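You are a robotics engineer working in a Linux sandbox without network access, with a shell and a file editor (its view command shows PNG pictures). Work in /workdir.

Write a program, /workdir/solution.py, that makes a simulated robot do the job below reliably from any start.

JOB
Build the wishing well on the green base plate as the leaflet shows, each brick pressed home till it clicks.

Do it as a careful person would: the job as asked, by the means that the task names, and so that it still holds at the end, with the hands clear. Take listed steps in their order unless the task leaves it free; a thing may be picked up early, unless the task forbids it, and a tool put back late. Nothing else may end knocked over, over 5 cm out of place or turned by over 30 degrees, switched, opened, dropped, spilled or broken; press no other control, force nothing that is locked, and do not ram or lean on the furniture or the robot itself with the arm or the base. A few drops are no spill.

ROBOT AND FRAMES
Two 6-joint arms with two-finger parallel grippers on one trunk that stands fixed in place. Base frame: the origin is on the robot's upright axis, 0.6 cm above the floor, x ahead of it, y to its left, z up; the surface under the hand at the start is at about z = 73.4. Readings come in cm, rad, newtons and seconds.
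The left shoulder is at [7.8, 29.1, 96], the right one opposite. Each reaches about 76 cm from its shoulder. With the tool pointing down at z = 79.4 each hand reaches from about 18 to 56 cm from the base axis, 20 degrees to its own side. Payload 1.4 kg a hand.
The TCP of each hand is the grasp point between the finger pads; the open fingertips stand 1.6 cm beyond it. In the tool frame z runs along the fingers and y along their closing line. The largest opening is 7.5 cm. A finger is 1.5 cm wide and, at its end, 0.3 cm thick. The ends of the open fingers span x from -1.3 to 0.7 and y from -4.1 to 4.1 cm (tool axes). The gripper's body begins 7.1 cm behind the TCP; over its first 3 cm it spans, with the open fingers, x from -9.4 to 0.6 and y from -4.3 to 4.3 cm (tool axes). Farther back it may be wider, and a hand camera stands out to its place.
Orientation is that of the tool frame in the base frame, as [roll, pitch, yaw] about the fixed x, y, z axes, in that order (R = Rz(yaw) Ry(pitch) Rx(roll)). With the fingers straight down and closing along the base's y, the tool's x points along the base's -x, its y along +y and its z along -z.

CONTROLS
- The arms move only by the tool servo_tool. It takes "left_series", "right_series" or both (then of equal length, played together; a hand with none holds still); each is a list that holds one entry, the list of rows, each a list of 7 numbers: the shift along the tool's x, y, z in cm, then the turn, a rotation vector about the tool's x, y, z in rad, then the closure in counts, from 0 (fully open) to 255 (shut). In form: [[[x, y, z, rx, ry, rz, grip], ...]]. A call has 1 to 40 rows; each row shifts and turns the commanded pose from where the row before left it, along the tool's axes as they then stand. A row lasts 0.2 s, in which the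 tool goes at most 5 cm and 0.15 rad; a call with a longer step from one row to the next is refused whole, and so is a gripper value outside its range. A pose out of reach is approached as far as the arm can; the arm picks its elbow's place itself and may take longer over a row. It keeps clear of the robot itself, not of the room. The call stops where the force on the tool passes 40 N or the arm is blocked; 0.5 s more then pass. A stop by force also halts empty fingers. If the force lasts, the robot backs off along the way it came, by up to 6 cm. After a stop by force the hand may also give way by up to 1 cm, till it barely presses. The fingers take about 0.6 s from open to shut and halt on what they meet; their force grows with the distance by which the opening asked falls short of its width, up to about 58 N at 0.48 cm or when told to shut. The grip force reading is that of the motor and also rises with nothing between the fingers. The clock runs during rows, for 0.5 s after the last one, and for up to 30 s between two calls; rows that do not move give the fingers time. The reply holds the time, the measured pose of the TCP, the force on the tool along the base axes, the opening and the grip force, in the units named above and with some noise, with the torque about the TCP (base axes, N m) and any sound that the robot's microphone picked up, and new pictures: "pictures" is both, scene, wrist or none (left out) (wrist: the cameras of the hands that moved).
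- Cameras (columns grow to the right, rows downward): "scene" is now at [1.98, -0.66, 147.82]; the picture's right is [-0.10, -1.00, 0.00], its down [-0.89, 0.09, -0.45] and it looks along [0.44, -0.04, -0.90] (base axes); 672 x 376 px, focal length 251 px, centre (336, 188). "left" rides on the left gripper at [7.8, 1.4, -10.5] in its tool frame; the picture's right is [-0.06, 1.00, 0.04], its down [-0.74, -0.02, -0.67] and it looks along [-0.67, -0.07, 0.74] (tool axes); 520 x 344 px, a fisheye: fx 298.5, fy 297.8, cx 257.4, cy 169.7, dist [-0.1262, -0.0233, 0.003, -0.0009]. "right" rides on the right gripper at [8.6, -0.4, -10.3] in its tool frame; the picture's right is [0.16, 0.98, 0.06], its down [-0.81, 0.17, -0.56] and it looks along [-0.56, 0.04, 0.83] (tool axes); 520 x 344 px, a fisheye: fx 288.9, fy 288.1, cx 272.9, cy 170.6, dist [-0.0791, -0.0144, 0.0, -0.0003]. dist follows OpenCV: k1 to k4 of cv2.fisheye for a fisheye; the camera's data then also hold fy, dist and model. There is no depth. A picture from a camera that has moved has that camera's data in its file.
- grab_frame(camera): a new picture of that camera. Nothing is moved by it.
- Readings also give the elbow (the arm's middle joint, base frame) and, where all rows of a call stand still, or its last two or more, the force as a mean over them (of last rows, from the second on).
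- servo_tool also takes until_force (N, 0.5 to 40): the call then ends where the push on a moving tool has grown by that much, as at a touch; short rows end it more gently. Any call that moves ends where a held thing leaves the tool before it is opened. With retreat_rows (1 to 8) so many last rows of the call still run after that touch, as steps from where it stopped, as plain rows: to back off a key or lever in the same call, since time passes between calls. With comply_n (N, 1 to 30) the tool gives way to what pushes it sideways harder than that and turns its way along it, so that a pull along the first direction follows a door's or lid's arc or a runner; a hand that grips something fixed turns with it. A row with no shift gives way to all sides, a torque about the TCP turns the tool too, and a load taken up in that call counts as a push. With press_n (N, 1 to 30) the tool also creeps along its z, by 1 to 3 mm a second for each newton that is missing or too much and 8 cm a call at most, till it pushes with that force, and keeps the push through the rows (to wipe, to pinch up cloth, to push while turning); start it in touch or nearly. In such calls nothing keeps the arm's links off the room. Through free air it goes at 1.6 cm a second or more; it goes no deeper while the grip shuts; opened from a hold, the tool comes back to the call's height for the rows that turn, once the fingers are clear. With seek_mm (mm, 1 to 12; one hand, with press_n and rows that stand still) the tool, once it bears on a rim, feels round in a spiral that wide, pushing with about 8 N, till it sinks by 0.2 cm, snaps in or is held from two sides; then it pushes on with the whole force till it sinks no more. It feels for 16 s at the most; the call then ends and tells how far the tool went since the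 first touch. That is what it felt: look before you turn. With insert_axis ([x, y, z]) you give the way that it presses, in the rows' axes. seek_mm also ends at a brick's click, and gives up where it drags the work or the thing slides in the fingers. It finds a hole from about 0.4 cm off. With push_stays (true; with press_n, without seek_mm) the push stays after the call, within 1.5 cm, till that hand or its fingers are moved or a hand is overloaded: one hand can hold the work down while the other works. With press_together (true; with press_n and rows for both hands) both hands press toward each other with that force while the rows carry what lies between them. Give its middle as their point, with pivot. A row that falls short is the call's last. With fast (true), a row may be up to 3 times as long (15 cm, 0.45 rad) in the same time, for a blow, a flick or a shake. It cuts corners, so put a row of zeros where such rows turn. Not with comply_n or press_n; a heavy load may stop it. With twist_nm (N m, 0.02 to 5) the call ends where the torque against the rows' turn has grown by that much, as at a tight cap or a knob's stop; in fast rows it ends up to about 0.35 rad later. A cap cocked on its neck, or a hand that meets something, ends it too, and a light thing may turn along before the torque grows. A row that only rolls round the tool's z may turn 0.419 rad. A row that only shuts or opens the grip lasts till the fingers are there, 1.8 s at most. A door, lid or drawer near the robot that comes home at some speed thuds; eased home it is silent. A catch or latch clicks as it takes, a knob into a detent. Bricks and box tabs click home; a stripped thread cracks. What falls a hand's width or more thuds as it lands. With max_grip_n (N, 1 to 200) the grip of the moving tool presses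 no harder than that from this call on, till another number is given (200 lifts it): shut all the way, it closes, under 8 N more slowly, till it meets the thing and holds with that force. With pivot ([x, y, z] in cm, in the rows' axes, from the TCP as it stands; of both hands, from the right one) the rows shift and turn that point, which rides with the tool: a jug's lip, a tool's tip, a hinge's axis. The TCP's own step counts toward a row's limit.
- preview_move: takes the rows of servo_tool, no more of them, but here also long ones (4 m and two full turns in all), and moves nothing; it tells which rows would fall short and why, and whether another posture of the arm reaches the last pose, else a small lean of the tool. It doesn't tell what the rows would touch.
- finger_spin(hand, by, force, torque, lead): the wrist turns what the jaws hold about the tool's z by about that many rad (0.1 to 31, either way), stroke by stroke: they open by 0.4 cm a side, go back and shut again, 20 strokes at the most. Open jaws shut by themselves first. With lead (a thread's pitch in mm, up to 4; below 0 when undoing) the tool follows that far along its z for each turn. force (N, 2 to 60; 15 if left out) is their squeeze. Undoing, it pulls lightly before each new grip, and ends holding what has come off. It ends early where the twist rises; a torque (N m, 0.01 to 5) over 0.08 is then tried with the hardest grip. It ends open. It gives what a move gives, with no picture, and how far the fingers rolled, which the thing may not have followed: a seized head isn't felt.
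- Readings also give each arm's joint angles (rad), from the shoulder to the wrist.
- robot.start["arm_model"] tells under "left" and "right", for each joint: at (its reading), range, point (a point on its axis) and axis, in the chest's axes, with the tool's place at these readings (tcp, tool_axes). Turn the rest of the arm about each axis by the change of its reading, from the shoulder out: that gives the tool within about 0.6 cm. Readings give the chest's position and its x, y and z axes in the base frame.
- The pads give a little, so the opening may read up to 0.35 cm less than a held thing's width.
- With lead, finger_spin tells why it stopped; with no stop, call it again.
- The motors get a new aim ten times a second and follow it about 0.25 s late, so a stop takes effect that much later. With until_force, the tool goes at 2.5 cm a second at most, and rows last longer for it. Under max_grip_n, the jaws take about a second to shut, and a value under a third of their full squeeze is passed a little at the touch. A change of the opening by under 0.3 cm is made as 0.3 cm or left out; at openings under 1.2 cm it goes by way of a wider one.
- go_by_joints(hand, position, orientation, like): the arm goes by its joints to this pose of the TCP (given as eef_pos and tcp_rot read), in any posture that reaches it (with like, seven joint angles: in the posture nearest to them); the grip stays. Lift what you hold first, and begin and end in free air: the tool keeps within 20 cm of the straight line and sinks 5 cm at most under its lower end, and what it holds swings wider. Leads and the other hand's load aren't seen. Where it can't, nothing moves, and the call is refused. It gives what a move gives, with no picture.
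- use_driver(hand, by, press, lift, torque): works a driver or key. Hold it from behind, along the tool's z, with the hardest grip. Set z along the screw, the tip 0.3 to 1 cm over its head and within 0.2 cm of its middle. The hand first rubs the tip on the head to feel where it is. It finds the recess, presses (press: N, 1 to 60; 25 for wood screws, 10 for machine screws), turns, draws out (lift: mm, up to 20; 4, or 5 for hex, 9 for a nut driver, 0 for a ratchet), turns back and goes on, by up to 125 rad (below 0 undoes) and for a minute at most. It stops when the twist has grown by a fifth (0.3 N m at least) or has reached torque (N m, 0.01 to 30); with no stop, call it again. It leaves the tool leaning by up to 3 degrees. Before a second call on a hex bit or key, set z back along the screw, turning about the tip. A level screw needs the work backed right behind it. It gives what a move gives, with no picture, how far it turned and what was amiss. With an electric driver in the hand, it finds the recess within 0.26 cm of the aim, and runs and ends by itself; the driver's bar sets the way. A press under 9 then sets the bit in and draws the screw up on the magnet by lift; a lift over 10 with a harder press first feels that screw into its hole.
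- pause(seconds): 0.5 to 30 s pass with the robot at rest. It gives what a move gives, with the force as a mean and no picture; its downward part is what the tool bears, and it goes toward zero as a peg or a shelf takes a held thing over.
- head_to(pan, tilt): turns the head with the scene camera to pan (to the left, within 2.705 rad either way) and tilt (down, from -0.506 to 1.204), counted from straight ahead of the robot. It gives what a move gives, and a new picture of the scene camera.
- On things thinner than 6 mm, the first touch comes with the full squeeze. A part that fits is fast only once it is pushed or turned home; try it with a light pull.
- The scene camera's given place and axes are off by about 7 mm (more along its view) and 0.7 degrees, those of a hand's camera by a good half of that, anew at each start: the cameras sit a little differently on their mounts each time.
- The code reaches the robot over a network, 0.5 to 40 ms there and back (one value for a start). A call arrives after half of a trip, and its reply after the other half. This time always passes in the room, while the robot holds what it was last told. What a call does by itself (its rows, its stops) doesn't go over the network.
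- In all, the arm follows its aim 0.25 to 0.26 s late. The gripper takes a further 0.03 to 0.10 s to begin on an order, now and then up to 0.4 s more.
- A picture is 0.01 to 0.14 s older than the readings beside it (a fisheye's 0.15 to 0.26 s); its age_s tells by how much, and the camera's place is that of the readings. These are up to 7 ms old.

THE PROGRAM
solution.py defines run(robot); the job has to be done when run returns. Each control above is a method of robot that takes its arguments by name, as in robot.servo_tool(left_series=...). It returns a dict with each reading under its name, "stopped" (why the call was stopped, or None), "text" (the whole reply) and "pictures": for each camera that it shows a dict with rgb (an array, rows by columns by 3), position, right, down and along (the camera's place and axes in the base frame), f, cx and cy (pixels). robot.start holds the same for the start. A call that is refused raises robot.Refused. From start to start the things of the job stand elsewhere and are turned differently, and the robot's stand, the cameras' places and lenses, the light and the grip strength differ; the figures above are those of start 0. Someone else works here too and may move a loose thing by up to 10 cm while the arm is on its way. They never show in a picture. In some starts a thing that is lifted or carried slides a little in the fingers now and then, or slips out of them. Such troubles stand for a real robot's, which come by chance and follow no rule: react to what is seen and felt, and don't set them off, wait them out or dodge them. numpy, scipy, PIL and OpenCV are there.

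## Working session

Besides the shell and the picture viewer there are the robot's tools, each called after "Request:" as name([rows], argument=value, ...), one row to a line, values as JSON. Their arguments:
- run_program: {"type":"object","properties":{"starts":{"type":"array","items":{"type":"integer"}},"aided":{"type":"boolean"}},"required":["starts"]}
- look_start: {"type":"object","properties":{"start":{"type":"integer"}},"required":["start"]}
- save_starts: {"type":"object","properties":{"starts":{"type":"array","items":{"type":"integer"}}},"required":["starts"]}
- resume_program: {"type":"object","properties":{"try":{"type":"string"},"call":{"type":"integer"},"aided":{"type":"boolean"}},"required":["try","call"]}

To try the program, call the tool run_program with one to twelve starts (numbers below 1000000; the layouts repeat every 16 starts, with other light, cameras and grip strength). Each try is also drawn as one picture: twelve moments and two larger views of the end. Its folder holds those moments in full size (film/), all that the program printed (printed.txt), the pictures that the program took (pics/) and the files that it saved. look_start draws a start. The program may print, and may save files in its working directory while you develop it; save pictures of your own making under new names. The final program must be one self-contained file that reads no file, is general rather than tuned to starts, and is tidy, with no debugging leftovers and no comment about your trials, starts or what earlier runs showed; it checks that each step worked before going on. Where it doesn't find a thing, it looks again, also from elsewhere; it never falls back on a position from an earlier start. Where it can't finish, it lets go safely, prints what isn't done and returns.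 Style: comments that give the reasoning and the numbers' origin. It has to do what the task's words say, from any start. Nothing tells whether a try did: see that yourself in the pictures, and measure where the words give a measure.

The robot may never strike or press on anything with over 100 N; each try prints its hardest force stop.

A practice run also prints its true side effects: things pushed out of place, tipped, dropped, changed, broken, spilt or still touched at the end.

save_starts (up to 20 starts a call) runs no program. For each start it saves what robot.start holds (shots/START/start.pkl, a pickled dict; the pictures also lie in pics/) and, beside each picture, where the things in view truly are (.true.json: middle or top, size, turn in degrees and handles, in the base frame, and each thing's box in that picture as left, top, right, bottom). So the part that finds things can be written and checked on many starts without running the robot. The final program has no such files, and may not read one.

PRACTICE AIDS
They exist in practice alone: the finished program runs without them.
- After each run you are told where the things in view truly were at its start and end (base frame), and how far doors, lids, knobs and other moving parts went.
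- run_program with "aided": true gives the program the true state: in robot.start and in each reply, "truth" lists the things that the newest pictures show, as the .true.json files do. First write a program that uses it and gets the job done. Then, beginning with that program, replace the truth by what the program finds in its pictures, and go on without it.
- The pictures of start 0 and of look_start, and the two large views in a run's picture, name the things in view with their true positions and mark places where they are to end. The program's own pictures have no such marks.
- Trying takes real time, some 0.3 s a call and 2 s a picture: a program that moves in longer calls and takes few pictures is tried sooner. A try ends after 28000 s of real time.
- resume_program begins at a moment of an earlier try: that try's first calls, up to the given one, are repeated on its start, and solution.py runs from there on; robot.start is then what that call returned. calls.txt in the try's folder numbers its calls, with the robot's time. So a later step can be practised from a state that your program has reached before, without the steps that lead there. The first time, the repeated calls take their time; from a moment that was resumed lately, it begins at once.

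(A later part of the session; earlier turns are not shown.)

View /workdir/tmp/sc0.png

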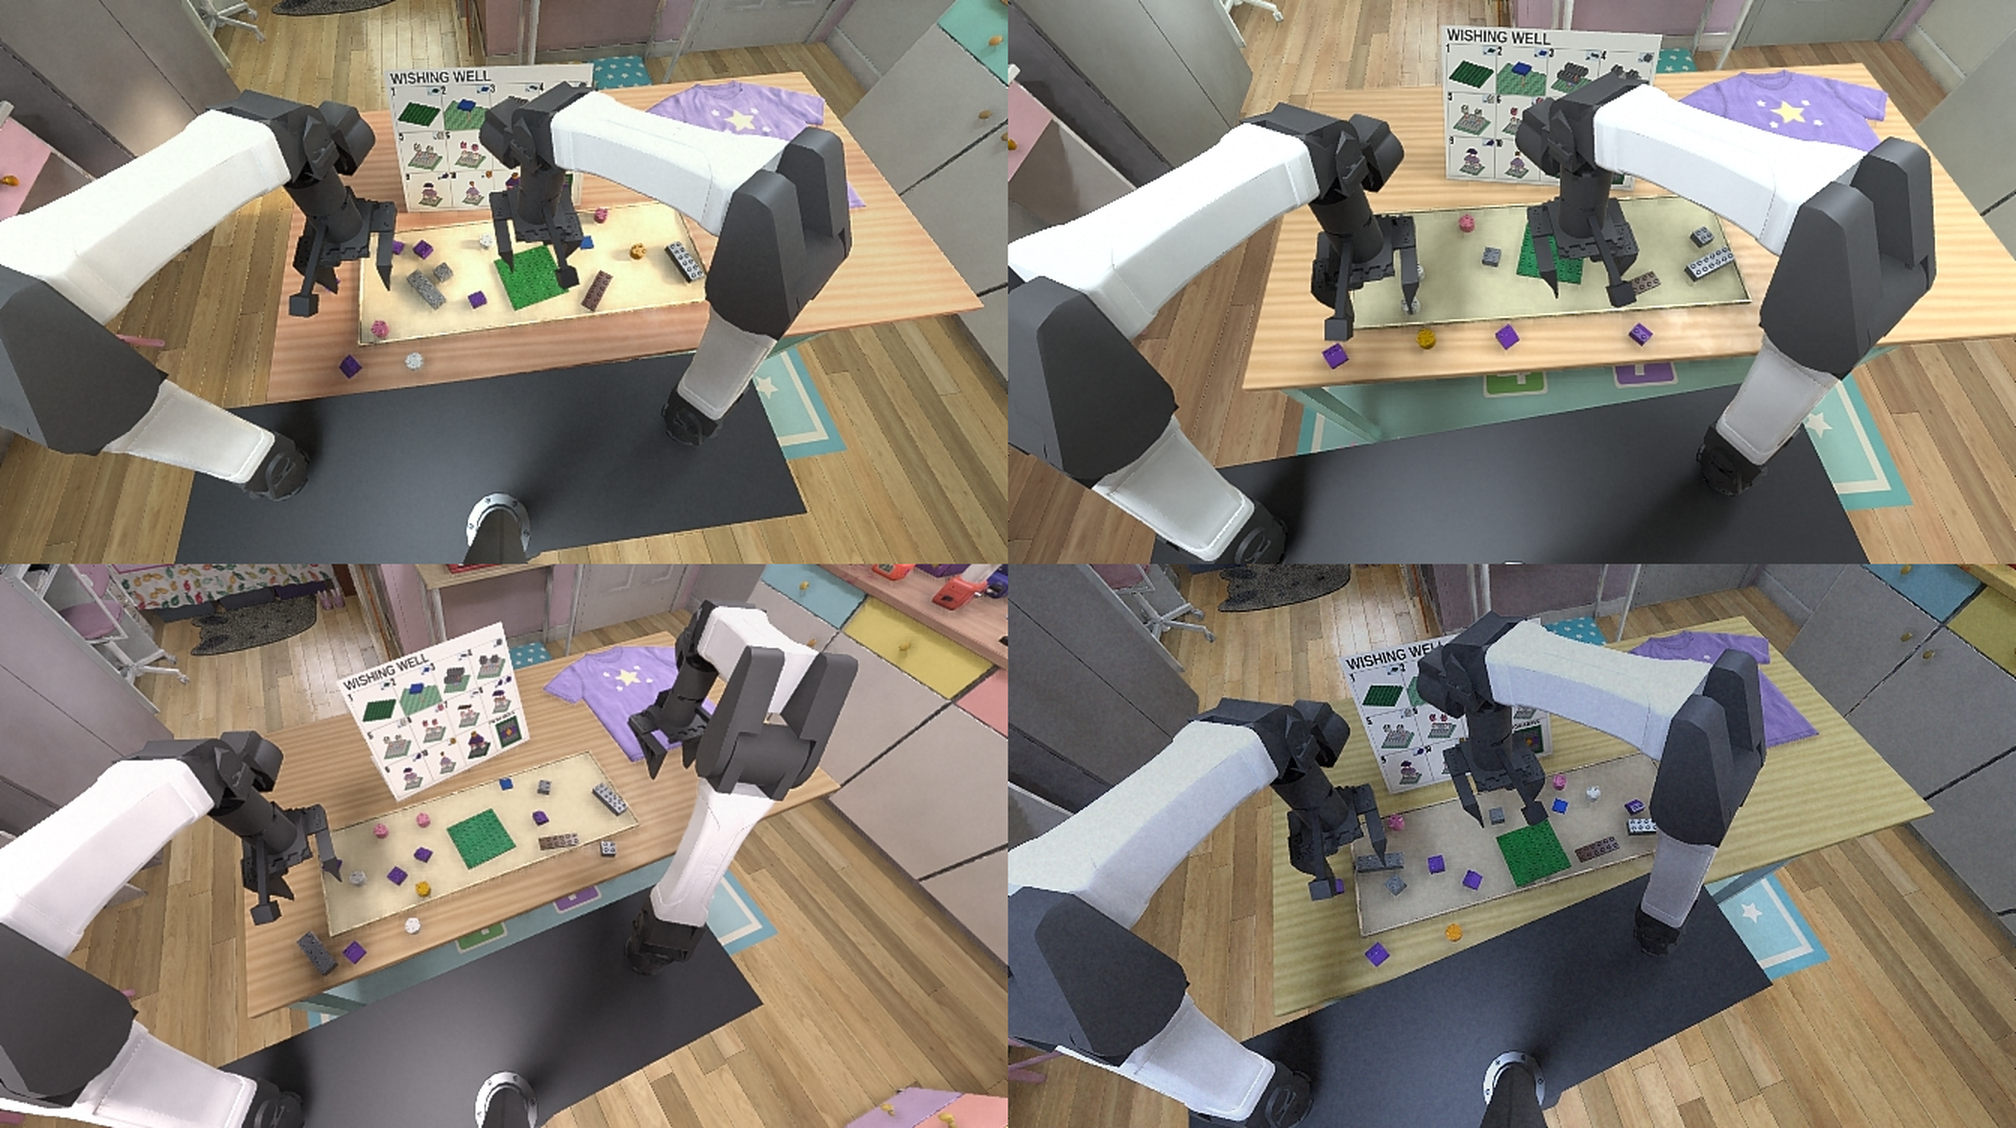

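View /workdir/tmp/sc1.png

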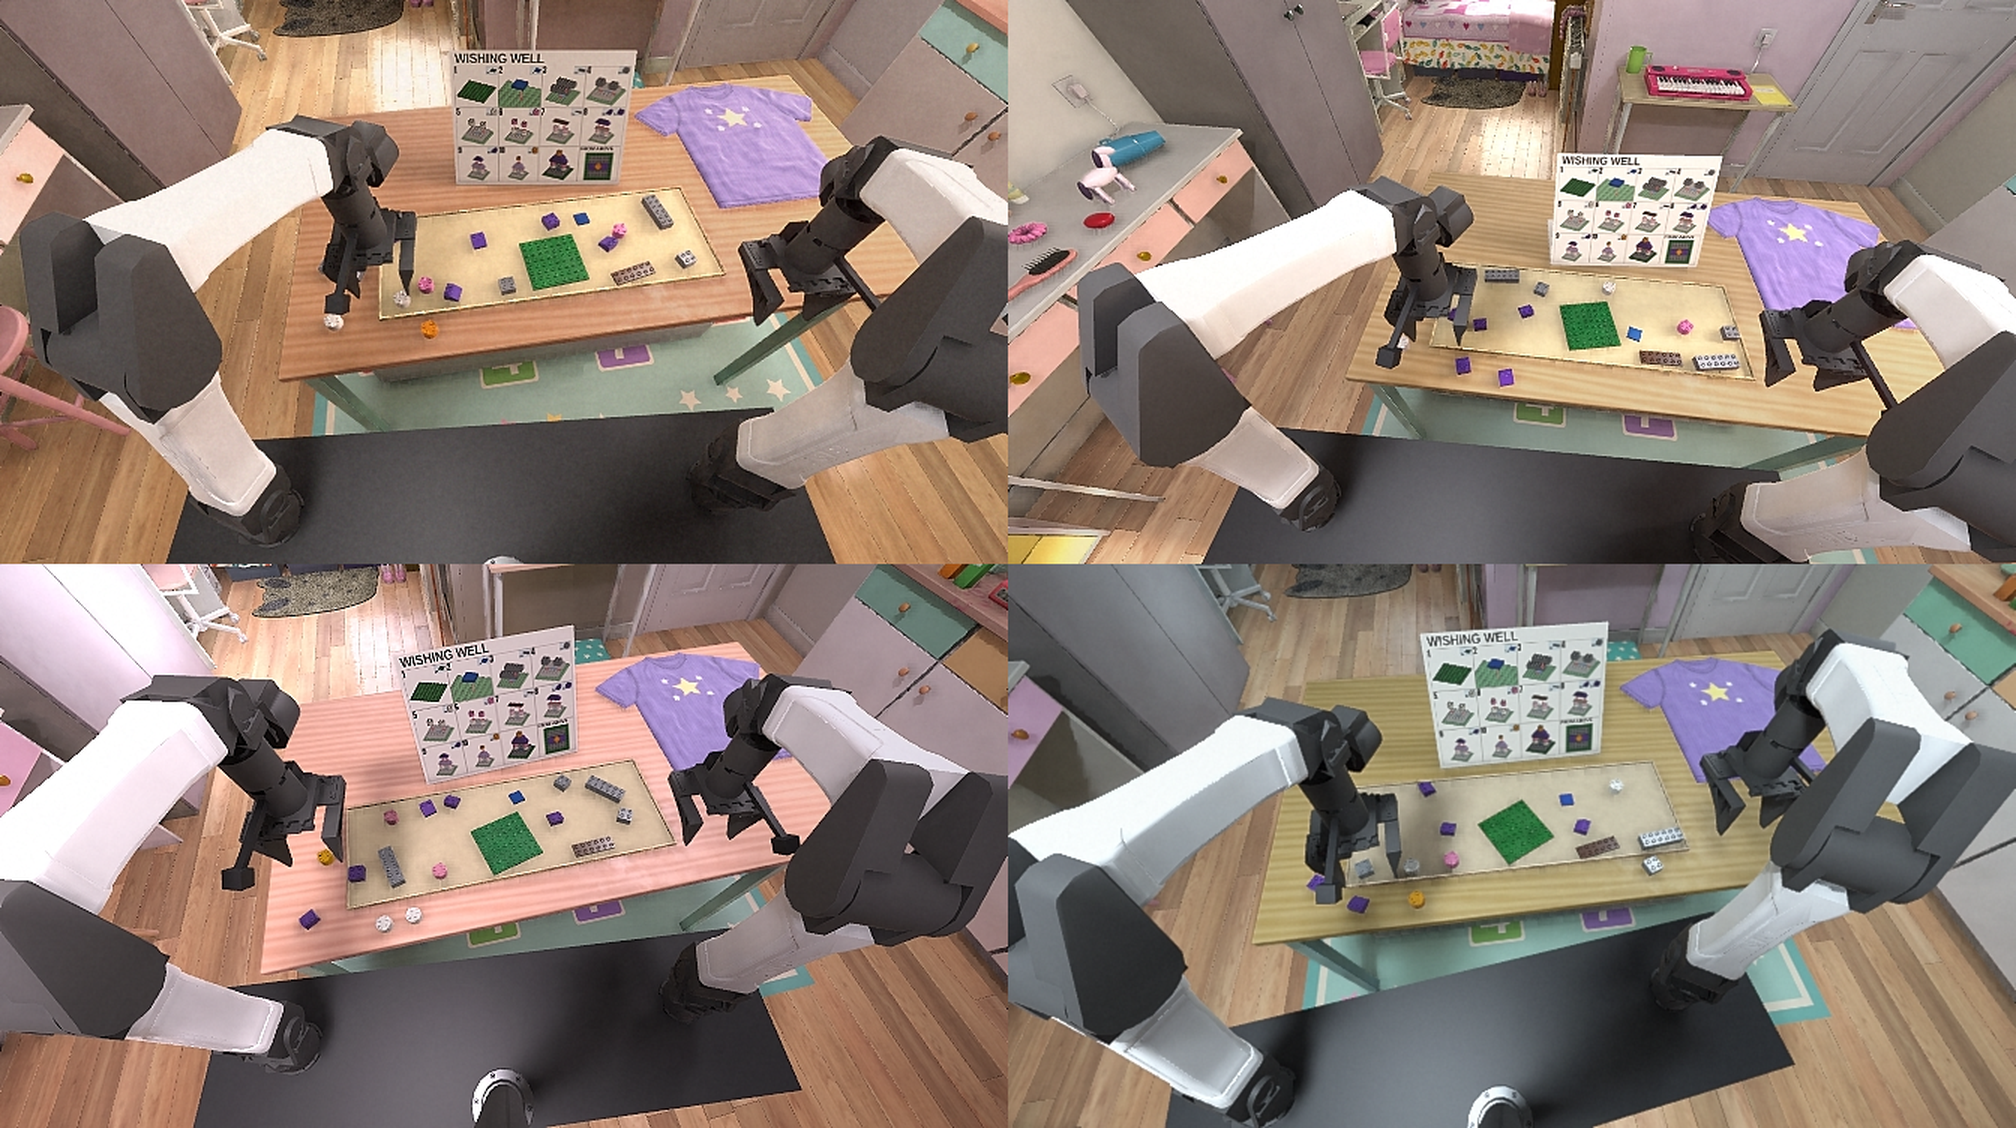

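View /workdir/tmp/sc2.png

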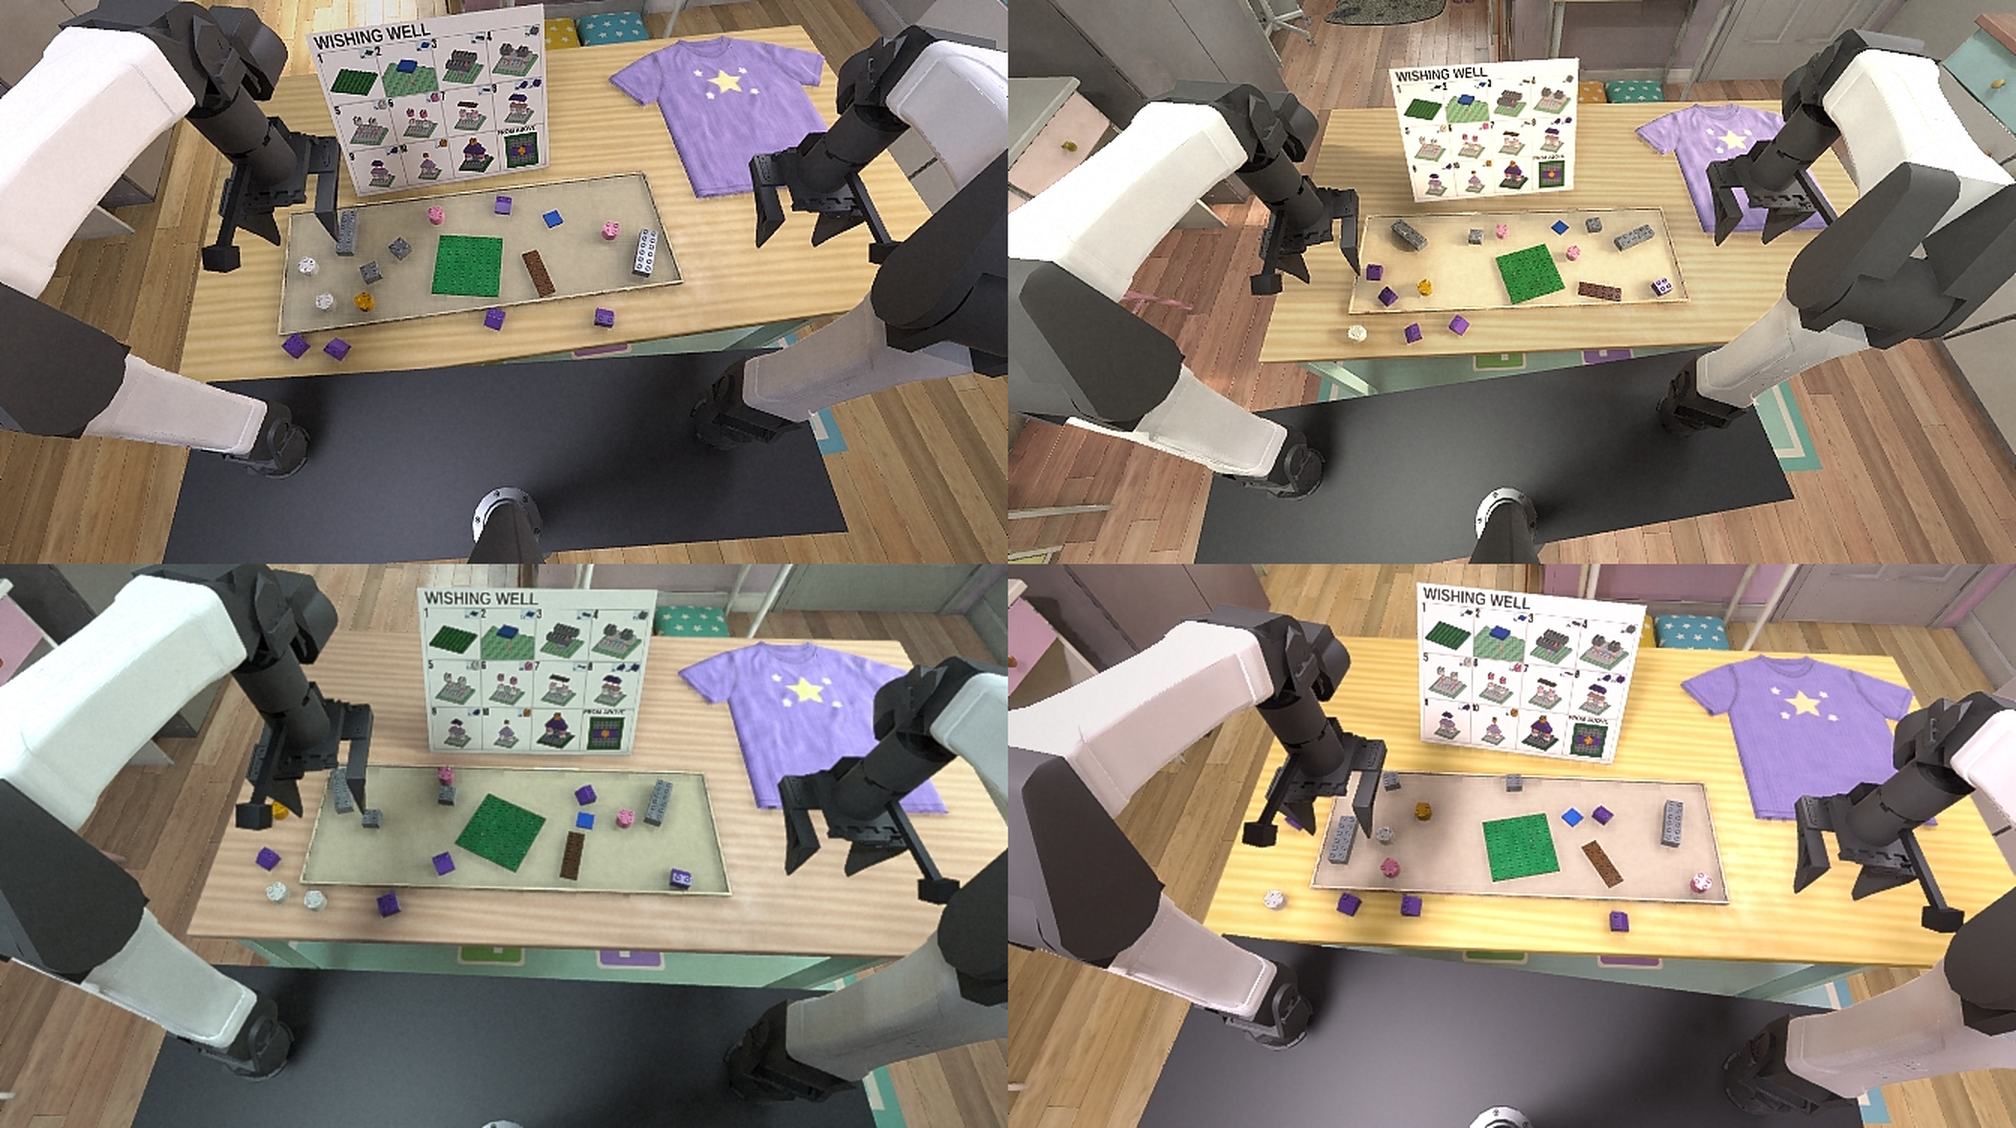

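View /workdir/tmp/sc3.png

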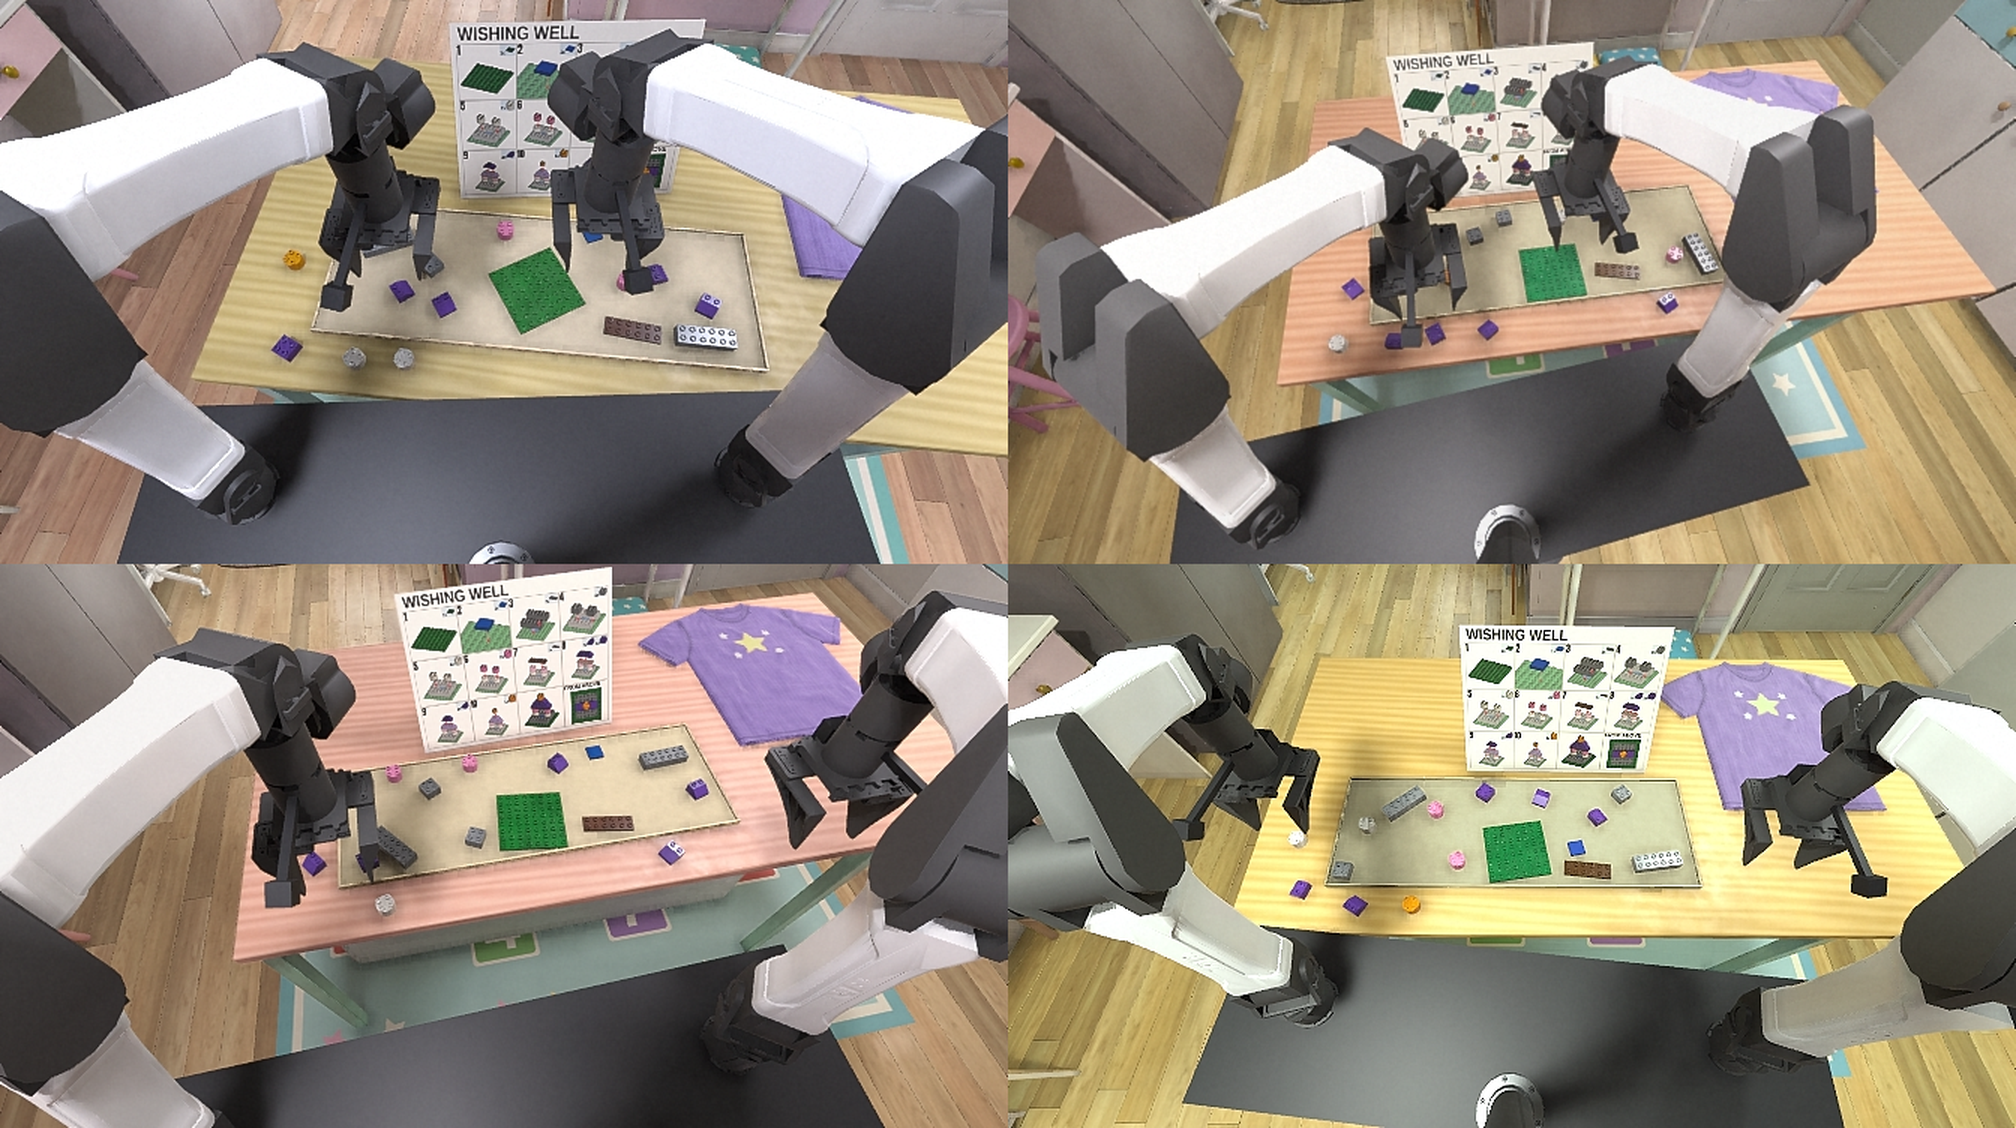

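```bash
cd /workdir; cat > tmp/a.py <<'E'
import pickle,numpy as np
d=pickle.load(open('shots/8/start.pkl','rb'))
p=d['pictures']['scene']
def ray(u,v): 
    r=p['along']+p['right']*(u-p['cx'])/p['f']+p['down']*(v-p['cy'])/p['f']; return r
def hit(u,v,z):
    r=ray(u/1.5,v/1.5); return p['position']+r*(z-p['position'][2])/r[2]
a=hit(358,197,75);b=hit(549,168,75);print(a,b,np.linalg.norm(a-b))
for z in (90,95,98,100,102):
    a=hit(308,32,z);b=hit(544,5,z);print(a,b,np.linalg.norm(a-b))
for s in range(16):
    d=pickle.load(open(f'shots/{s}/start.pkl','rb'))
    from scipy.spatial.transform import Rotation as Ro
    for h in ['left','right']:
        R=Ro.from_euler('xyz',d[h+'_tcp_rot']).as_matrix(); p=d['pictures'][h]
        print(s,h,np.round(R.T@(p['position']-d[h+'_eef_pos']),2),np.round(R.T@p['right'],2),np.round(R.T@p['along'],2),p['f'],p['fy'],p['cx'],p['cy'],p['dist'],p['rgb'].shape)
E
python3 tmp/a.py
```

```text
[56.71560687 27.940434   75.        ] [ 62.25352831 -13.70824378  75.        ] 42.01524645700234
[88.9878855  36.68923729 90.        ] [ 95.33327201 -14.43911008  90.        ] 51.52059621973344
[81.41733477 33.47458382 95.        ] [ 87.21200209 -13.21630935  95.        ] 47.04909854400584
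[76.87500433 31.54579173 98.        ] [ 82.33924014 -12.48262891  98.        ] 44.36619993856928
[ 73.84678404  30.25993035 100.        ] [ 79.09073217 -11.99350861 100.        ] 42.57760086827824
[ 70.81856375  28.97406896 102.        ] [ 75.8422242  -11.50438832 102.        ] 40.789001797987204
0 left [  7.78   1.4  -10.48] [-0.06  1.    0.04] [-0.67 -0.07  0.74] 298.5 297.8 257.4 169.7 [-0.1262 -0.0233  0.003  -0.0009] (344, 520, 3)
0 right [  8.55  -0.38 -10.35] [0.16 0.99 0.06] [-0.56  0.04  0.83] 288.9 288.1 272.9 170.6 [-0.0791 -0.0144  0.     -0.0003] (344, 520, 3)
1 left [  8.51   1.23 -10.88] [-0.04  1.    0.06] [-0.54 -0.07  0.84] 280.7 280.0 273.0 169.6 [-0.0746 -0.0205  0.0004 -0.0014] (344, 520, 3)
1 right [  7.78  -1.06 -10.5 ] [0.07 1.   0.04] [-0.67  0.02  0.74] 279.2 278.5 263.9 172.2 [-0.0866 -0.0204  0.0029 -0.0006] (344, 520, 3)
2 left [  8.32   1.2  -10.63] [-0.15  0.98 -0.08] [-0.61 -0.03  0.79] 305.1 304.3 256.0 174.9 [-0.1008 -0.0352  0.0023 -0.0008] (344, 520, 3)
2 right [  8.03  -0.36 -10.37] [0.08 1.   0.01] [-0.64  0.05  0.76] 285.5 284.8 263.1 168.4 [-0.0851 -0.0119 -0.0026 -0.0001] (344, 520, 3)
3 left [  8.17   0.69 -10.86] [-0.14  0.98 -0.11] [-0.55  0.01  0.83] 328.7 327.9 255.1 165.8 [-0.1642 -0.0266  0.0014 -0.0006] (344, 520, 3)
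3 right [  8.82  -1.26 -10.91] [0.14 0.99 0.02] [-0.63  0.07  0.77] 301.7 300.9 249.3 180.1 [-0.118  -0.0229 -0.003  -0.0005] (344, 520, 3)
4 left [  8.23   1.16 -10.73] [-0.12  0.99 -0.07] [-0.65 -0.02  0.76] 294.2 293.4 270.3 167.1 [-0.087  -0.0262 -0.0021 -0.0013] (344, 520, 3)
4 right [  8.73  -1.16 -10.78] [ 0.06  1.   -0.01] [-0.56  0.05  0.83] 303.6 302.8 267.0 168.9 [-0.1148 -0.0239 -0.0002 -0.0006] (344, 520, 3)
5 left [  8.02   0.34 -10.66] [-0.11  0.99 -0.06] [-0.6  -0.02  0.8 ] 296.7 295.9 259.8 174.6 [-0.1176 -0.0273  0.0033 -0.0004] (344, 520, 3)
5 right [  8.44  -1.23 -10.95] [ 0.01  1.   -0.05] [-0.64  0.04  0.77] 306.4 305.6 264.0 171.6 [-0.129  -0.0343 -0.0017 -0.001 ] (344, 520, 3)
6 left [  7.79   1.02 -10.62] [-0.01  1.    0.04] [-0.61 -0.04  0.79] 273.2 272.5 266.3 177.6 [-0.0732 -0.0177  0.0029 -0.0009] (344, 520, 3)
6 right [  8.46  -0.95 -10.81] [ 0.14  0.99 -0.01] [-0.59  0.09  0.8 ] 284.7 283.9 273.4 172.8 [-0.0664 -0.0123  0.0002  0.0005] (344, 520, 3)
7 left [  7.55   0.74 -10.32] [-0.12  0.99  0.05] [-0.59 -0.11  0.8 ] 283.3 282.6 268.2 177.1 [-0.0878 -0.0183 -0.0017 -0.0005] (344, 520, 3)
7 right [  8.61  -0.9  -10.89] [0.04 1.   0.02] [-0.65  0.01  0.76] 289.9 289.1 266.6 161.7 [-0.0844 -0.0409 -0.0016 -0.0001] (344, 520, 3)
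8 left [  8.41   1.14 -10.85] [-0.06  1.   -0.05] [-0.61  0.    0.79] 295.7 294.9 268.9 176.3 [-0.105  -0.0166 -0.0018 -0.0008] (344, 520, 3)
8 right [  8.48  -1.36 -10.49] [0.05 1.   0.01] [-0.61  0.03  0.79] 320.4 319.5 268.3 164.6 [-0.1453 -0.0251 -0.0005 -0.0006] (344, 520, 3)
9 left [  8.14   0.37 -10.91] [-0.06  1.   -0.02] [-0.58 -0.02  0.82] 310.9 310.1 262.6 165.5 [-0.1108 -0.0309  0.0034 -0.0012] (344, 520, 3)
9 right [  8.53  -1.09 -10.7 ] [ 0.08  0.99 -0.08] [-0.58  0.11  0.81] 293.5 292.7 252.5 167.8 [-0.1088 -0.0339  0.0014 -0.001 ] (344, 520, 3)
10 left [  8.12   1.2  -10.65] [-0.12  0.99 -0.09] [-0.56  0.01  0.83] 287.8 287.0 251.3 174.2 [-0.1018 -0.0172  0.0013 -0.0007] (344, 520, 3)
10 right [  8.65  -0.76 -10.8 ] [-0.01  1.   -0.  ] [-0.63 -0.    0.78] 297.7 296.9 265.2 172.6 [-0.0976 -0.023   0.0007 -0.0011] (344, 520, 3)
11 left [  8.12   0.41 -10.54] [-0.14  0.99 -0.04] [-0.63 -0.06  0.77] 286.0 285.3 268.2 169.2 [-0.079  -0.0177 -0.0015 -0.0009] (344, 520, 3)
11 right [  8.52  -0.99 -10.45] [ 0.02  1.   -0.  ] [-0.61  0.02  0.8 ] 310.2 309.4 266.8 164.3 [-0.1054 -0.0376 -0.0027 -0.0014] (344, 520, 3)
12 left [  8.49   0.63 -10.65] [-0.09  0.99  0.08] [-0.62 -0.12  0.77] 321.3 320.4 264.1 178.3 [-0.1395 -0.0295 -0.0025 -0.0014] (344, 520, 3)
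12 right [  8.27  -1.05 -10.44] [0.06 1.   0.01] [-0.63  0.03  0.78] 288.5 287.7 251.4 165.9 [-0.0823 -0.0283 -0.0004 -0.0008] (344, 520, 3)
13 left [  8.86   1.32 -10.95] [-0.01  1.    0.05] [-0.66 -0.05  0.75] 296.9 296.1 258.2 177.7 [-0.1072 -0.0448  0.0031  0.0003] (344, 520, 3)
13 right [  7.79  -0.95 -10.44] [ 0.14  0.99 -0.01] [-0.66  0.1   0.75] 282.5 281.7 262.7 171.0 [-0.0869 -0.0064 -0.0026 -0.0018] (344, 520, 3)
14 left [  8.09   0.63 -10.93] [-0.17  0.99  0.03] [-0.61 -0.12  0.78] 300.4 299.6 264.6 163.2 [-0.1071 -0.0334 -0.001  -0.0007] (344, 520, 3)
14 right [  8.19  -0.95 -10.35] [ 0.13  0.99 -0.01] [-0.64  0.09  0.76] 306.3 305.5 258.0 174.6 [-0.1186 -0.0259 -0.002  -0.0007] (344, 520, 3)
15 left [  8.     0.53 -10.87] [-0.12  0.99 -0.04] [-0.61 -0.04  0.79] 298.9 298.1 260.3 180.4 [-0.1236 -0.0098 -0.0044 -0.0004] (344, 520, 3)
15 right [  8.74  -0.75 -10.79] [0.1  1.   0.01] [-0.67  0.05  0.74] 308.4 307.6 271.1 181.4 [-0.1343 -0.0246  0.001  -0.0007] (344, 520, 3)
```

```bash
cd /workdir; mkdir -p src; cat > src/lib0.py <<'E'
import numpy as np, cv2, pickle, time
from scipy.spatial.transform import Rotation as Ro
def rv(v): return Ro.from_rotvec(v).as_matrix()
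def lg(R): return Ro.from_matrix(R).as_rotvec()
def Rz(a): return rv([0,0,a])
def Ry(a): return rv([0,a,0])
def Rx(a): return rv([a,0,0])
DOWN=np.diag([-1.,1,-1])
np.set_printoptions(precision=2,suppress=True,linewidth=200)
class Arm:
    def __init__(s,robot,h):
        s.r=robot; s.h=h; s.upd(robot.start); s.cp=s.p.copy(); s.cR=s.R.copy(); s.g=0
    def upd(s,o):
        s.o=o; h=s.h
        s.p=np.array(o[h+'_eef_pos']); s.R=Ro.from_euler('xyz',o[h+'_tcp_rot']).as_matrix()
        s.F=np.array(o[h+'_contact_force']); s.q=np.array(o[h+'_joint angles']); s.w=o[h+'_opening']
    def rows(s,p,R,step=3.,rs=.12,still=0,g=None):
        if g is not None: s.g=g
        p=np.array(p,float); w=lg(s.cR.T@R)
        n=int(max(1,np.ceil(np.linalg.norm(p-s.cp)/step),np.ceil(np.linalg.norm(w)/rs)))
        out=[]
        for i in range(n):
            Ri=s.cR@rv(w*i/n)
            out.append([*map(float,Ri.T@(p-s.cp)/n),*map(float,w/n),s.g])
        s.cp=p; s.cR=R
        return out+[[0,0,0,0,0,0,s.g]]*still
    def go(s,p,R,step=3.,rs=.12,still=0,g=None,**k):
        rows=s.rows(p,R,step,rs,still,g)
        o=s.r.servo_tool(**{s.h+'_series':[rows]},**k); s.upd(o)
        print('go',s.h,'t',o['time_s'],'cmd',s.cp,'err',s.p-s.cp,np.degrees(lg(s.R@s.cR.T)),'F',s.F,'w',s.w,o['stopped'])
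        return o
E
cat src/lib0.py > solution.py; cat >> solution.py <<'E'
def run(robot):
    A=Arm(robot,'left')
    bl=np.array([56.7,27.9,75]);br=np.array([62.25,-13.7,75]);tl=np.array([73,29.9,100.6])
    ex=(br-bl);ey=(tl-bl); n=np.cross(ex,ey); n/=np.linalg.norm(n); print(n)
    pic=robot.start['pictures']['left']; cp=A.R.T@(pic['position']-A.p)
    R=Rz(0.13)@Ry(-0.5)@DOWN
    for (u,v,d) in [(.25,.8,24),(.5,.8,24),(.75,.8,24),(.75,.55,22),(.5,.55,22),(.25,.55,22),(.25,.3,20),(.5,.3,20),(.75,.3,20)]:
        c=bl+ex*u+ey*v+n*d
        o=A.go(c-R@cp,R,still=2,pictures='wrist')
    print(o['text'])
    print(o.keys()); print(o.get('truth'))
E
```

```text
(no output)
```

Request:
run_program(starts=[8], aided=true)

```text
start 8: the program ran to its end; ended at 13 s after 9 calls; force stops 0; side effects: none; picture: runs/002_start8/film.png
truly, at the start (base frame, cm): green base plate middle [38.7, 4.9, 75.7], turned 83.0 degrees; blue two-by-two building tile middle [48.3, -12.7, 75.5], turned -159.0 degrees; grey two-by-six brick middle [38.9, -29.7, 76.4], turned -20.0 degrees; grey two-by-six brick middle [47.2, 28.8, 76.4], turned 178.0 degrees; grey two-by-two brick middle [37.8, 23.5, 76.4], turned -67.0 degrees; grey two-by-two brick middle [42.8, 18.2, 76.4], turned 44.0 degrees; white round brick middle [32.0, 31.4, 76.4], turned 15.0 degrees; white round brick middle [39.8, 35.7, 76.4], turned -30.0 degrees; pink round brick middle [44.2, -23.8, 76.4], turned 162.0 degrees; pink round brick middle [50.1, 11.2, 76.4], turned 108.0 degrees; brown two-by-six building plate middle [36.2, -8.6, 75.7], turned -163.0 degrees; purple two-by-two brick middle [24.2, 36.0, 75.9], turned 138.0 degrees; purple two-by-two sloped brick middle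 [26.3, -19.8, 75.9], turned -16.0 degrees; purple two-by-two sloped brick middle [27.1, 0.3, 75.9], turned 156.0 degrees; purple two-by-two sloped brick middle [23.4, 28.6, 75.9], turned -32.0 degrees; purple two-by-two sloped brick middle [51.8, -2.7, 76.4], turned 168.0 degrees
truly, at the end (base frame, cm): green base plate middle [38.7, 4.9, 75.7], turned 83.0 degrees; blue two-by-two building tile middle [48.3, -12.7, 75.5], turned -159.0 degrees; grey two-by-six brick middle [38.9, -29.7, 76.4], turned -20.0 degrees; grey two-by-six brick middle [47.2, 28.8, 76.4], turned 178.0 degrees; grey two-by-two brick middle [37.8, 23.5, 76.4], turned -67.0 degrees; grey two-by-two brick middle [42.8, 18.2, 76.4], turned 44.0 degrees; white round brick middle [32.0, 31.4, 76.4], turned 15.0 degrees; white round brick middle [39.8, 35.7, 76.4], turned -30.0 degrees; pink round brick middle [44.2, -23.8, 76.4], turned 162.0 degrees; pink round brick middle [50.1, 11.2, 76.4], turned 108.0 degrees; brown two-by-six building plate middle [36.2, -8.6, 75.7], turned -163.0 degrees; purple two-by-two brick middle [24.2, 36.0, 75.9], turned 138.0 degrees; purple two-by-two sloped brick middle [26.3, -19.8, 75.9], turned -16.0 degrees; purple two-by-two sloped brick middle [27.1, 0.3, 75.9], turned 156.0 degrees; purple two-by-two sloped brick middle [23.4, 28.6, 75.9], turned -32.0 degrees; purple two-by-two sloped brick middle [51.8, -2.7, 76.4], turned 168.0 degrees
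t_grasp_force', 'right_joint angles', 'right_elbow', "left joints allow a turn about the tool's z of", 'chest position', 'chest axes', 'head pan, tilt', 'truth', 'pictures'])
[{'name': 'green base plate', 'centre': [38.7, 4.9, 75.7], 'size': [12.8, 12.8, 1.1], 'yaw': 83.0, 'tilt': 0, 'foot_top_z': [75.2, 76.3]}, {'name': 'blue two-by-two building tile', 'centre': [48.3, -12.7, 75.5], 'size': [3.2, 3.2, 0.6], 'yaw': -159.0, 'tilt': 0, 'foot_top_z': [75.2, 75.8]}, {'name': 'grey two-by-six brick', 'centre': [38.9, -29.7, 76.4], 'size': [9.6, 3.2, 2.3], 'yaw': -20.0, 'tilt': 0, 'foot_top_z': [75.2, 77.5]}, {'name': 'grey two-by-six brick', 'centre': [47.2, 28.8, 76.4], 'size': [9.6, 3.2, 2.3], 'yaw': 178.0, 'tilt': 0, 'foot_top_z': [75.2, 77.5]}, {'name': 'grey two-by-two brick', 'centre': [37.8, 23.5, 76.4], 'size': [3.2, 3.2, 2.3], 'yaw': -67.0, 'tilt': 0, 'foot_top_z': [75.2, 77.5]}, {'name': 'grey two-by-two brick', 'centre': [42.8, 18.2, 76.4], 'size': [3.2, 3.2, 2.3], 'yaw': 44.0, 'tilt': 0, 'foot_top_z': [75.2, 77.5]}, {'name': 'white round brick', 'centre': [32.0, 31.4, 76.4], 'size': [3.2, 3.2, 2.3], 'yaw': 15.0, 'tilt': 0, 'foot_top_z': [75.2, 77.5]}, {'name': 'white round brick', 'centre': [39.8, 35.7, 76.4], 'size': [3.2, 3.2, 2.3], 'yaw': -30.0, 'tilt': 0, 'foot_top_z': [75.2, 77.5]}, {'name': 'pink round brick', 'centre': [44.2, -23.8, 76.4], 'size': [3.2, 3.2, 2.3], 'yaw': 162.0, 'tilt': 0, 'foot_top_z': [75.2, 77.5]}, {'name': 'pink round brick', 'centre': [50.1, 11.2, 76.4], 'size': [3.2, 3.2, 2.3], 'yaw': 108.0, 'tilt': 0, 'foot_top_z': [75.2, 77.5]}, {'name': 'brown two-by-six building plate', 'centre': [36.2, -8.6, 75.7], 'size': [9.6, 3.2, 1.1], 'yaw': -163.0, 'tilt': 0, 'foot_top_z': [75.2, 76.3]}, {'name': 'purple two-by-two brick', 'centre': [24.2, 36.0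, 75.9], 'size': [3.2, 3.2, 2.3], 'yaw': 138.0, 'tilt': 0, 'foot_top_z': [74.7, 77.0]}, {'name': 'purple two-by-two sloped brick', 'centre': [26.3, -19.8, 75.9], 'size': [3.2, 3.2, 2.3], 'yaw': -16.0, 'tilt': 0, 'foot_top_z': [74.7, 77.0]}, {'name': 'purple two-by-two sloped brick', 'centre': [27.1, 0.3, 75.9], 'size': [3.2, 3.2, 2.3], 'yaw': 156.0, 'tilt': 0, 'foot_top_z': [74.7, 77.0]}, {'name': 'purple two-by-two sloped brick', 'centre': [23.4, 28.6, 75.9], 'size': [3.2, 3.2, 2.3], 'yaw': -32.0, 'tilt': 0, 'foot_top_z': [74.7, 77.0]}, {'name': 'purple two-by-two sloped brick', 'centre': [51.8, -2.7, 76.4], 'size': [3.2, 3.2, 2.3], 'yaw': 168.0, 'tilt': 0, 'foot_top_z': [75.2, 77.5]}]
```

```bash
cd /workdir; ls -R runs/002_start8 | head -70 | tr '\n' ' '; head -c 3000 runs/002_start8/printed.txt; cat runs/002_start8/calls.txt | cut -c1-200; cat > tmp/mont.py <<'E'
import sys
from PIL import Image
# usage: mont.py out cols scale rot files...
out,cols,sc,rot=sys.argv[1],int(sys.argv[2]),float(sys.argv[3]),int(sys.argv[4])
ims=[Image.open(f).convert('RGB').rotate(rot,expand=True) for f in sys.argv[5:]]
w=max(i.size[0] for i in ims);h=max(i.size[1] for i in ims)
rows=(len(ims)+cols-1)//cols
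W=Image.new('RGB',(w*cols,h*rows))
for k,i in enumerate(ims): W.paste(i,(w*(k%cols),h*(k//cols)))
W.resize((int(W.size[0]*sc),int(W.size[1]*sc)),Image.LANCZOS).save(out)
E
python3 tmp/mont.py tmp/m.png 3 1.25 180 $(ls runs/002_start8/pics/00[1-9]_left.png)
```

```text
runs/002_start8: calls.txt film film.png pics printed.txt solution.py  runs/002_start8/film: 00_0s.png 01_0s.png 02_7s.png 03_7s.png 04_7s.png 05_7s.png 06_13s.png 07_13s.png 08_13s.png 09_13s.png 10_13s.png 11_13s.png  runs/002_start8/pics: 000_left.json 000_left.png 000_right.json 000_right.png 000_scene.json 000_scene.png 001_left.json 001_left.png 002_left.json 002_left.png 003_left.json 003_left.png 004_left.json 004_left.png 005_left.json 005_left.png 007_left.json 007_left.png 008_left.json 008_left.png 009_left.json 009_left.png 010_left.json 010_left.png [-0.83 -0.11  0.54]
go left t 1.9 cmd [ 63.73  16.93 102.95] err [-14.81   3.17  -0.35] [-1.26 13.41 -3.41] F [-3.7  0.7 -3.2] w 7.49 None
go left t 2.7 cmd [ 65.12   6.53 102.95] err [-16.26  11.74  -0.27] [-1.46 12.64 -3.53] F [-5.1  2.  -4. ] w 7.49 None
go left t 3.4 cmd [ 66.5   -3.87 102.95] err [-17.58  21.2   -0.48] [-1.45 12.58 -3.58] F [-6.1  3.2 -3.9] w 7.49 None
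go left t 5.0 cmd [64.1  -4.14 95.47] err [-19.1   21.55  -0.08] [-1.27 13.   -3.49] F [2.6 0.  0.4] w 7.49 None
go left t 6.7 cmd [62.71  6.26 95.47] err [-18.45  21.4   -0.25] [-0.94 12.81 -3.19] F [ 0.7 -0.9  0.2] w 7.49 None
go left t 8.4 cmd [61.32 16.66 95.47] err [-18.02  21.68   0.08] [-0.97 12.4  -3.04] F [-0.7 -0.3 -0.9] w 7.49 None
go left t 9.9 cmd [58.92 16.38 87.99] err [-19.53  21.56   0.63] [-1.1  12.79 -3.25] F [ 2.  -0.2  1.7] w 7.49 None
go left t 11.7 cmd [60.3   5.98 87.99] err [-20.26  21.75   0.56] [-1.42 12.47 -3.7 ] F [-1.3  0.1  0.1] w 7.49 None
go left t 13.4 cmd [61.69 -4.42 87.99] err [-20.76  21.69   0.53] [-1.52 12.29 -3.63] F [-1.2  1.2 -0.2] w 7.49 None
time_s: 13.4
left_eef_pos: [40.93, 17.27, 88.52]
left_tcp_rot: [-3.136, 0.284, -3.073]
left_contact_force: [-1.2, 1.2, -0.2]
left_mean force: [-2.41, 1.49, -0.52]
left_torque: [-0.04, -0.02, 0.0]
left_opening: 7.49
left_grasp_force: 0.1
left_joint angles: [0.353, 0.344, 0.0, 1.789, 0.747, 1.681, 0.405]
left_elbow: [16.2, 26.22, 120.89]
right_eef_pos: [29.14, -41.88, 96.46]
right_tcp_rot: [-3.128, 0.004, 3.138]
right_contact_force: [0.7, -0.2, 0.3]
right_mean force: [-0.27, -0.22, -0.47]
right_torque: [-0.01, -0.03, -0.01]
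right_opening: 7.49
right_grasp_force: 0.0
right_joint angles: [-0.401, 0.099, 0.0, 1.782, 1.251, 1.581, -0.398]
right_elbow: [10.31, -31.78, 122.3]
left joints allow a turn about the tool's z of: [2.618, -1.571]
chest position: [0.02, -0.01, 95.99]
chest axes: [[1.0, 0.0, 0.0], [0.0, 1.0, 0.0], [0.0, 0.0, 1.0]]
head pan, tilt: [-0.056, 1.141]
dict_keys(['stopped', 'text', 'time_s', 'left_eef_pos', 'left_tcp_rot', 'left_contact_force', 'left_mean force', 'left_torque', 'left_opening', 'left_grasp_force', 'left_joint angles', 'left_elbow', 'right_eef_pos', 'right_tcp_rot', 'right_contact_force', 'right_mean force', 'right_torque', 'right_opening', 'right_grasp_force', 'right_joint angles', 'right_elbow', "left joints allow a turn about the tool's z of", 'chest position', 'chest axes', 'head pan, tilt', 'truth', 'pictures'])
[{'name': 'green base plate', 'centre': [38.7, 4.9, 75.7], 'size': [12.8, 12.8, 1.1], 'yaw': 83.0, 'tilt': 0, 'foot_top_z': [75.2, 76.3]}, {'name': 'blue two-by-two building tile', 'centre': [48.3, -12.7, 75.5], 'size': [3.2, 3.2, 0.6], 'yaw': -159.0, 'tilt': 0, 'foot_top_z': [75.2, 75.8]}, {'name': 'grey two-by-six brick', 'centre': [38.9, -29.7, 76.4], 'size': [9.6, 3.2, 2.3], 'yaw': -20.0, 'tilt': 0, 'foot_top_z': [75.2, 77.5]}, {'name': 'grey two-by-six brick', 'centre': [47.2, 28.8, 76.4], 'size': [9.6, 3.2, 2.3], 'yaw': 178.0, 'tilt': 0, 'foot_top_z': [1 1.9 s servo_tool
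2 2.7 s servo_tool
3 3.4 s servo_tool
4 5.0 s servo_tool
5 6.7 s servo_tool
6 8.4 s servo_tool
7 9.9 s servo_tool
8 11.7 s servo_tool
9 13.4 s servo_tool
```

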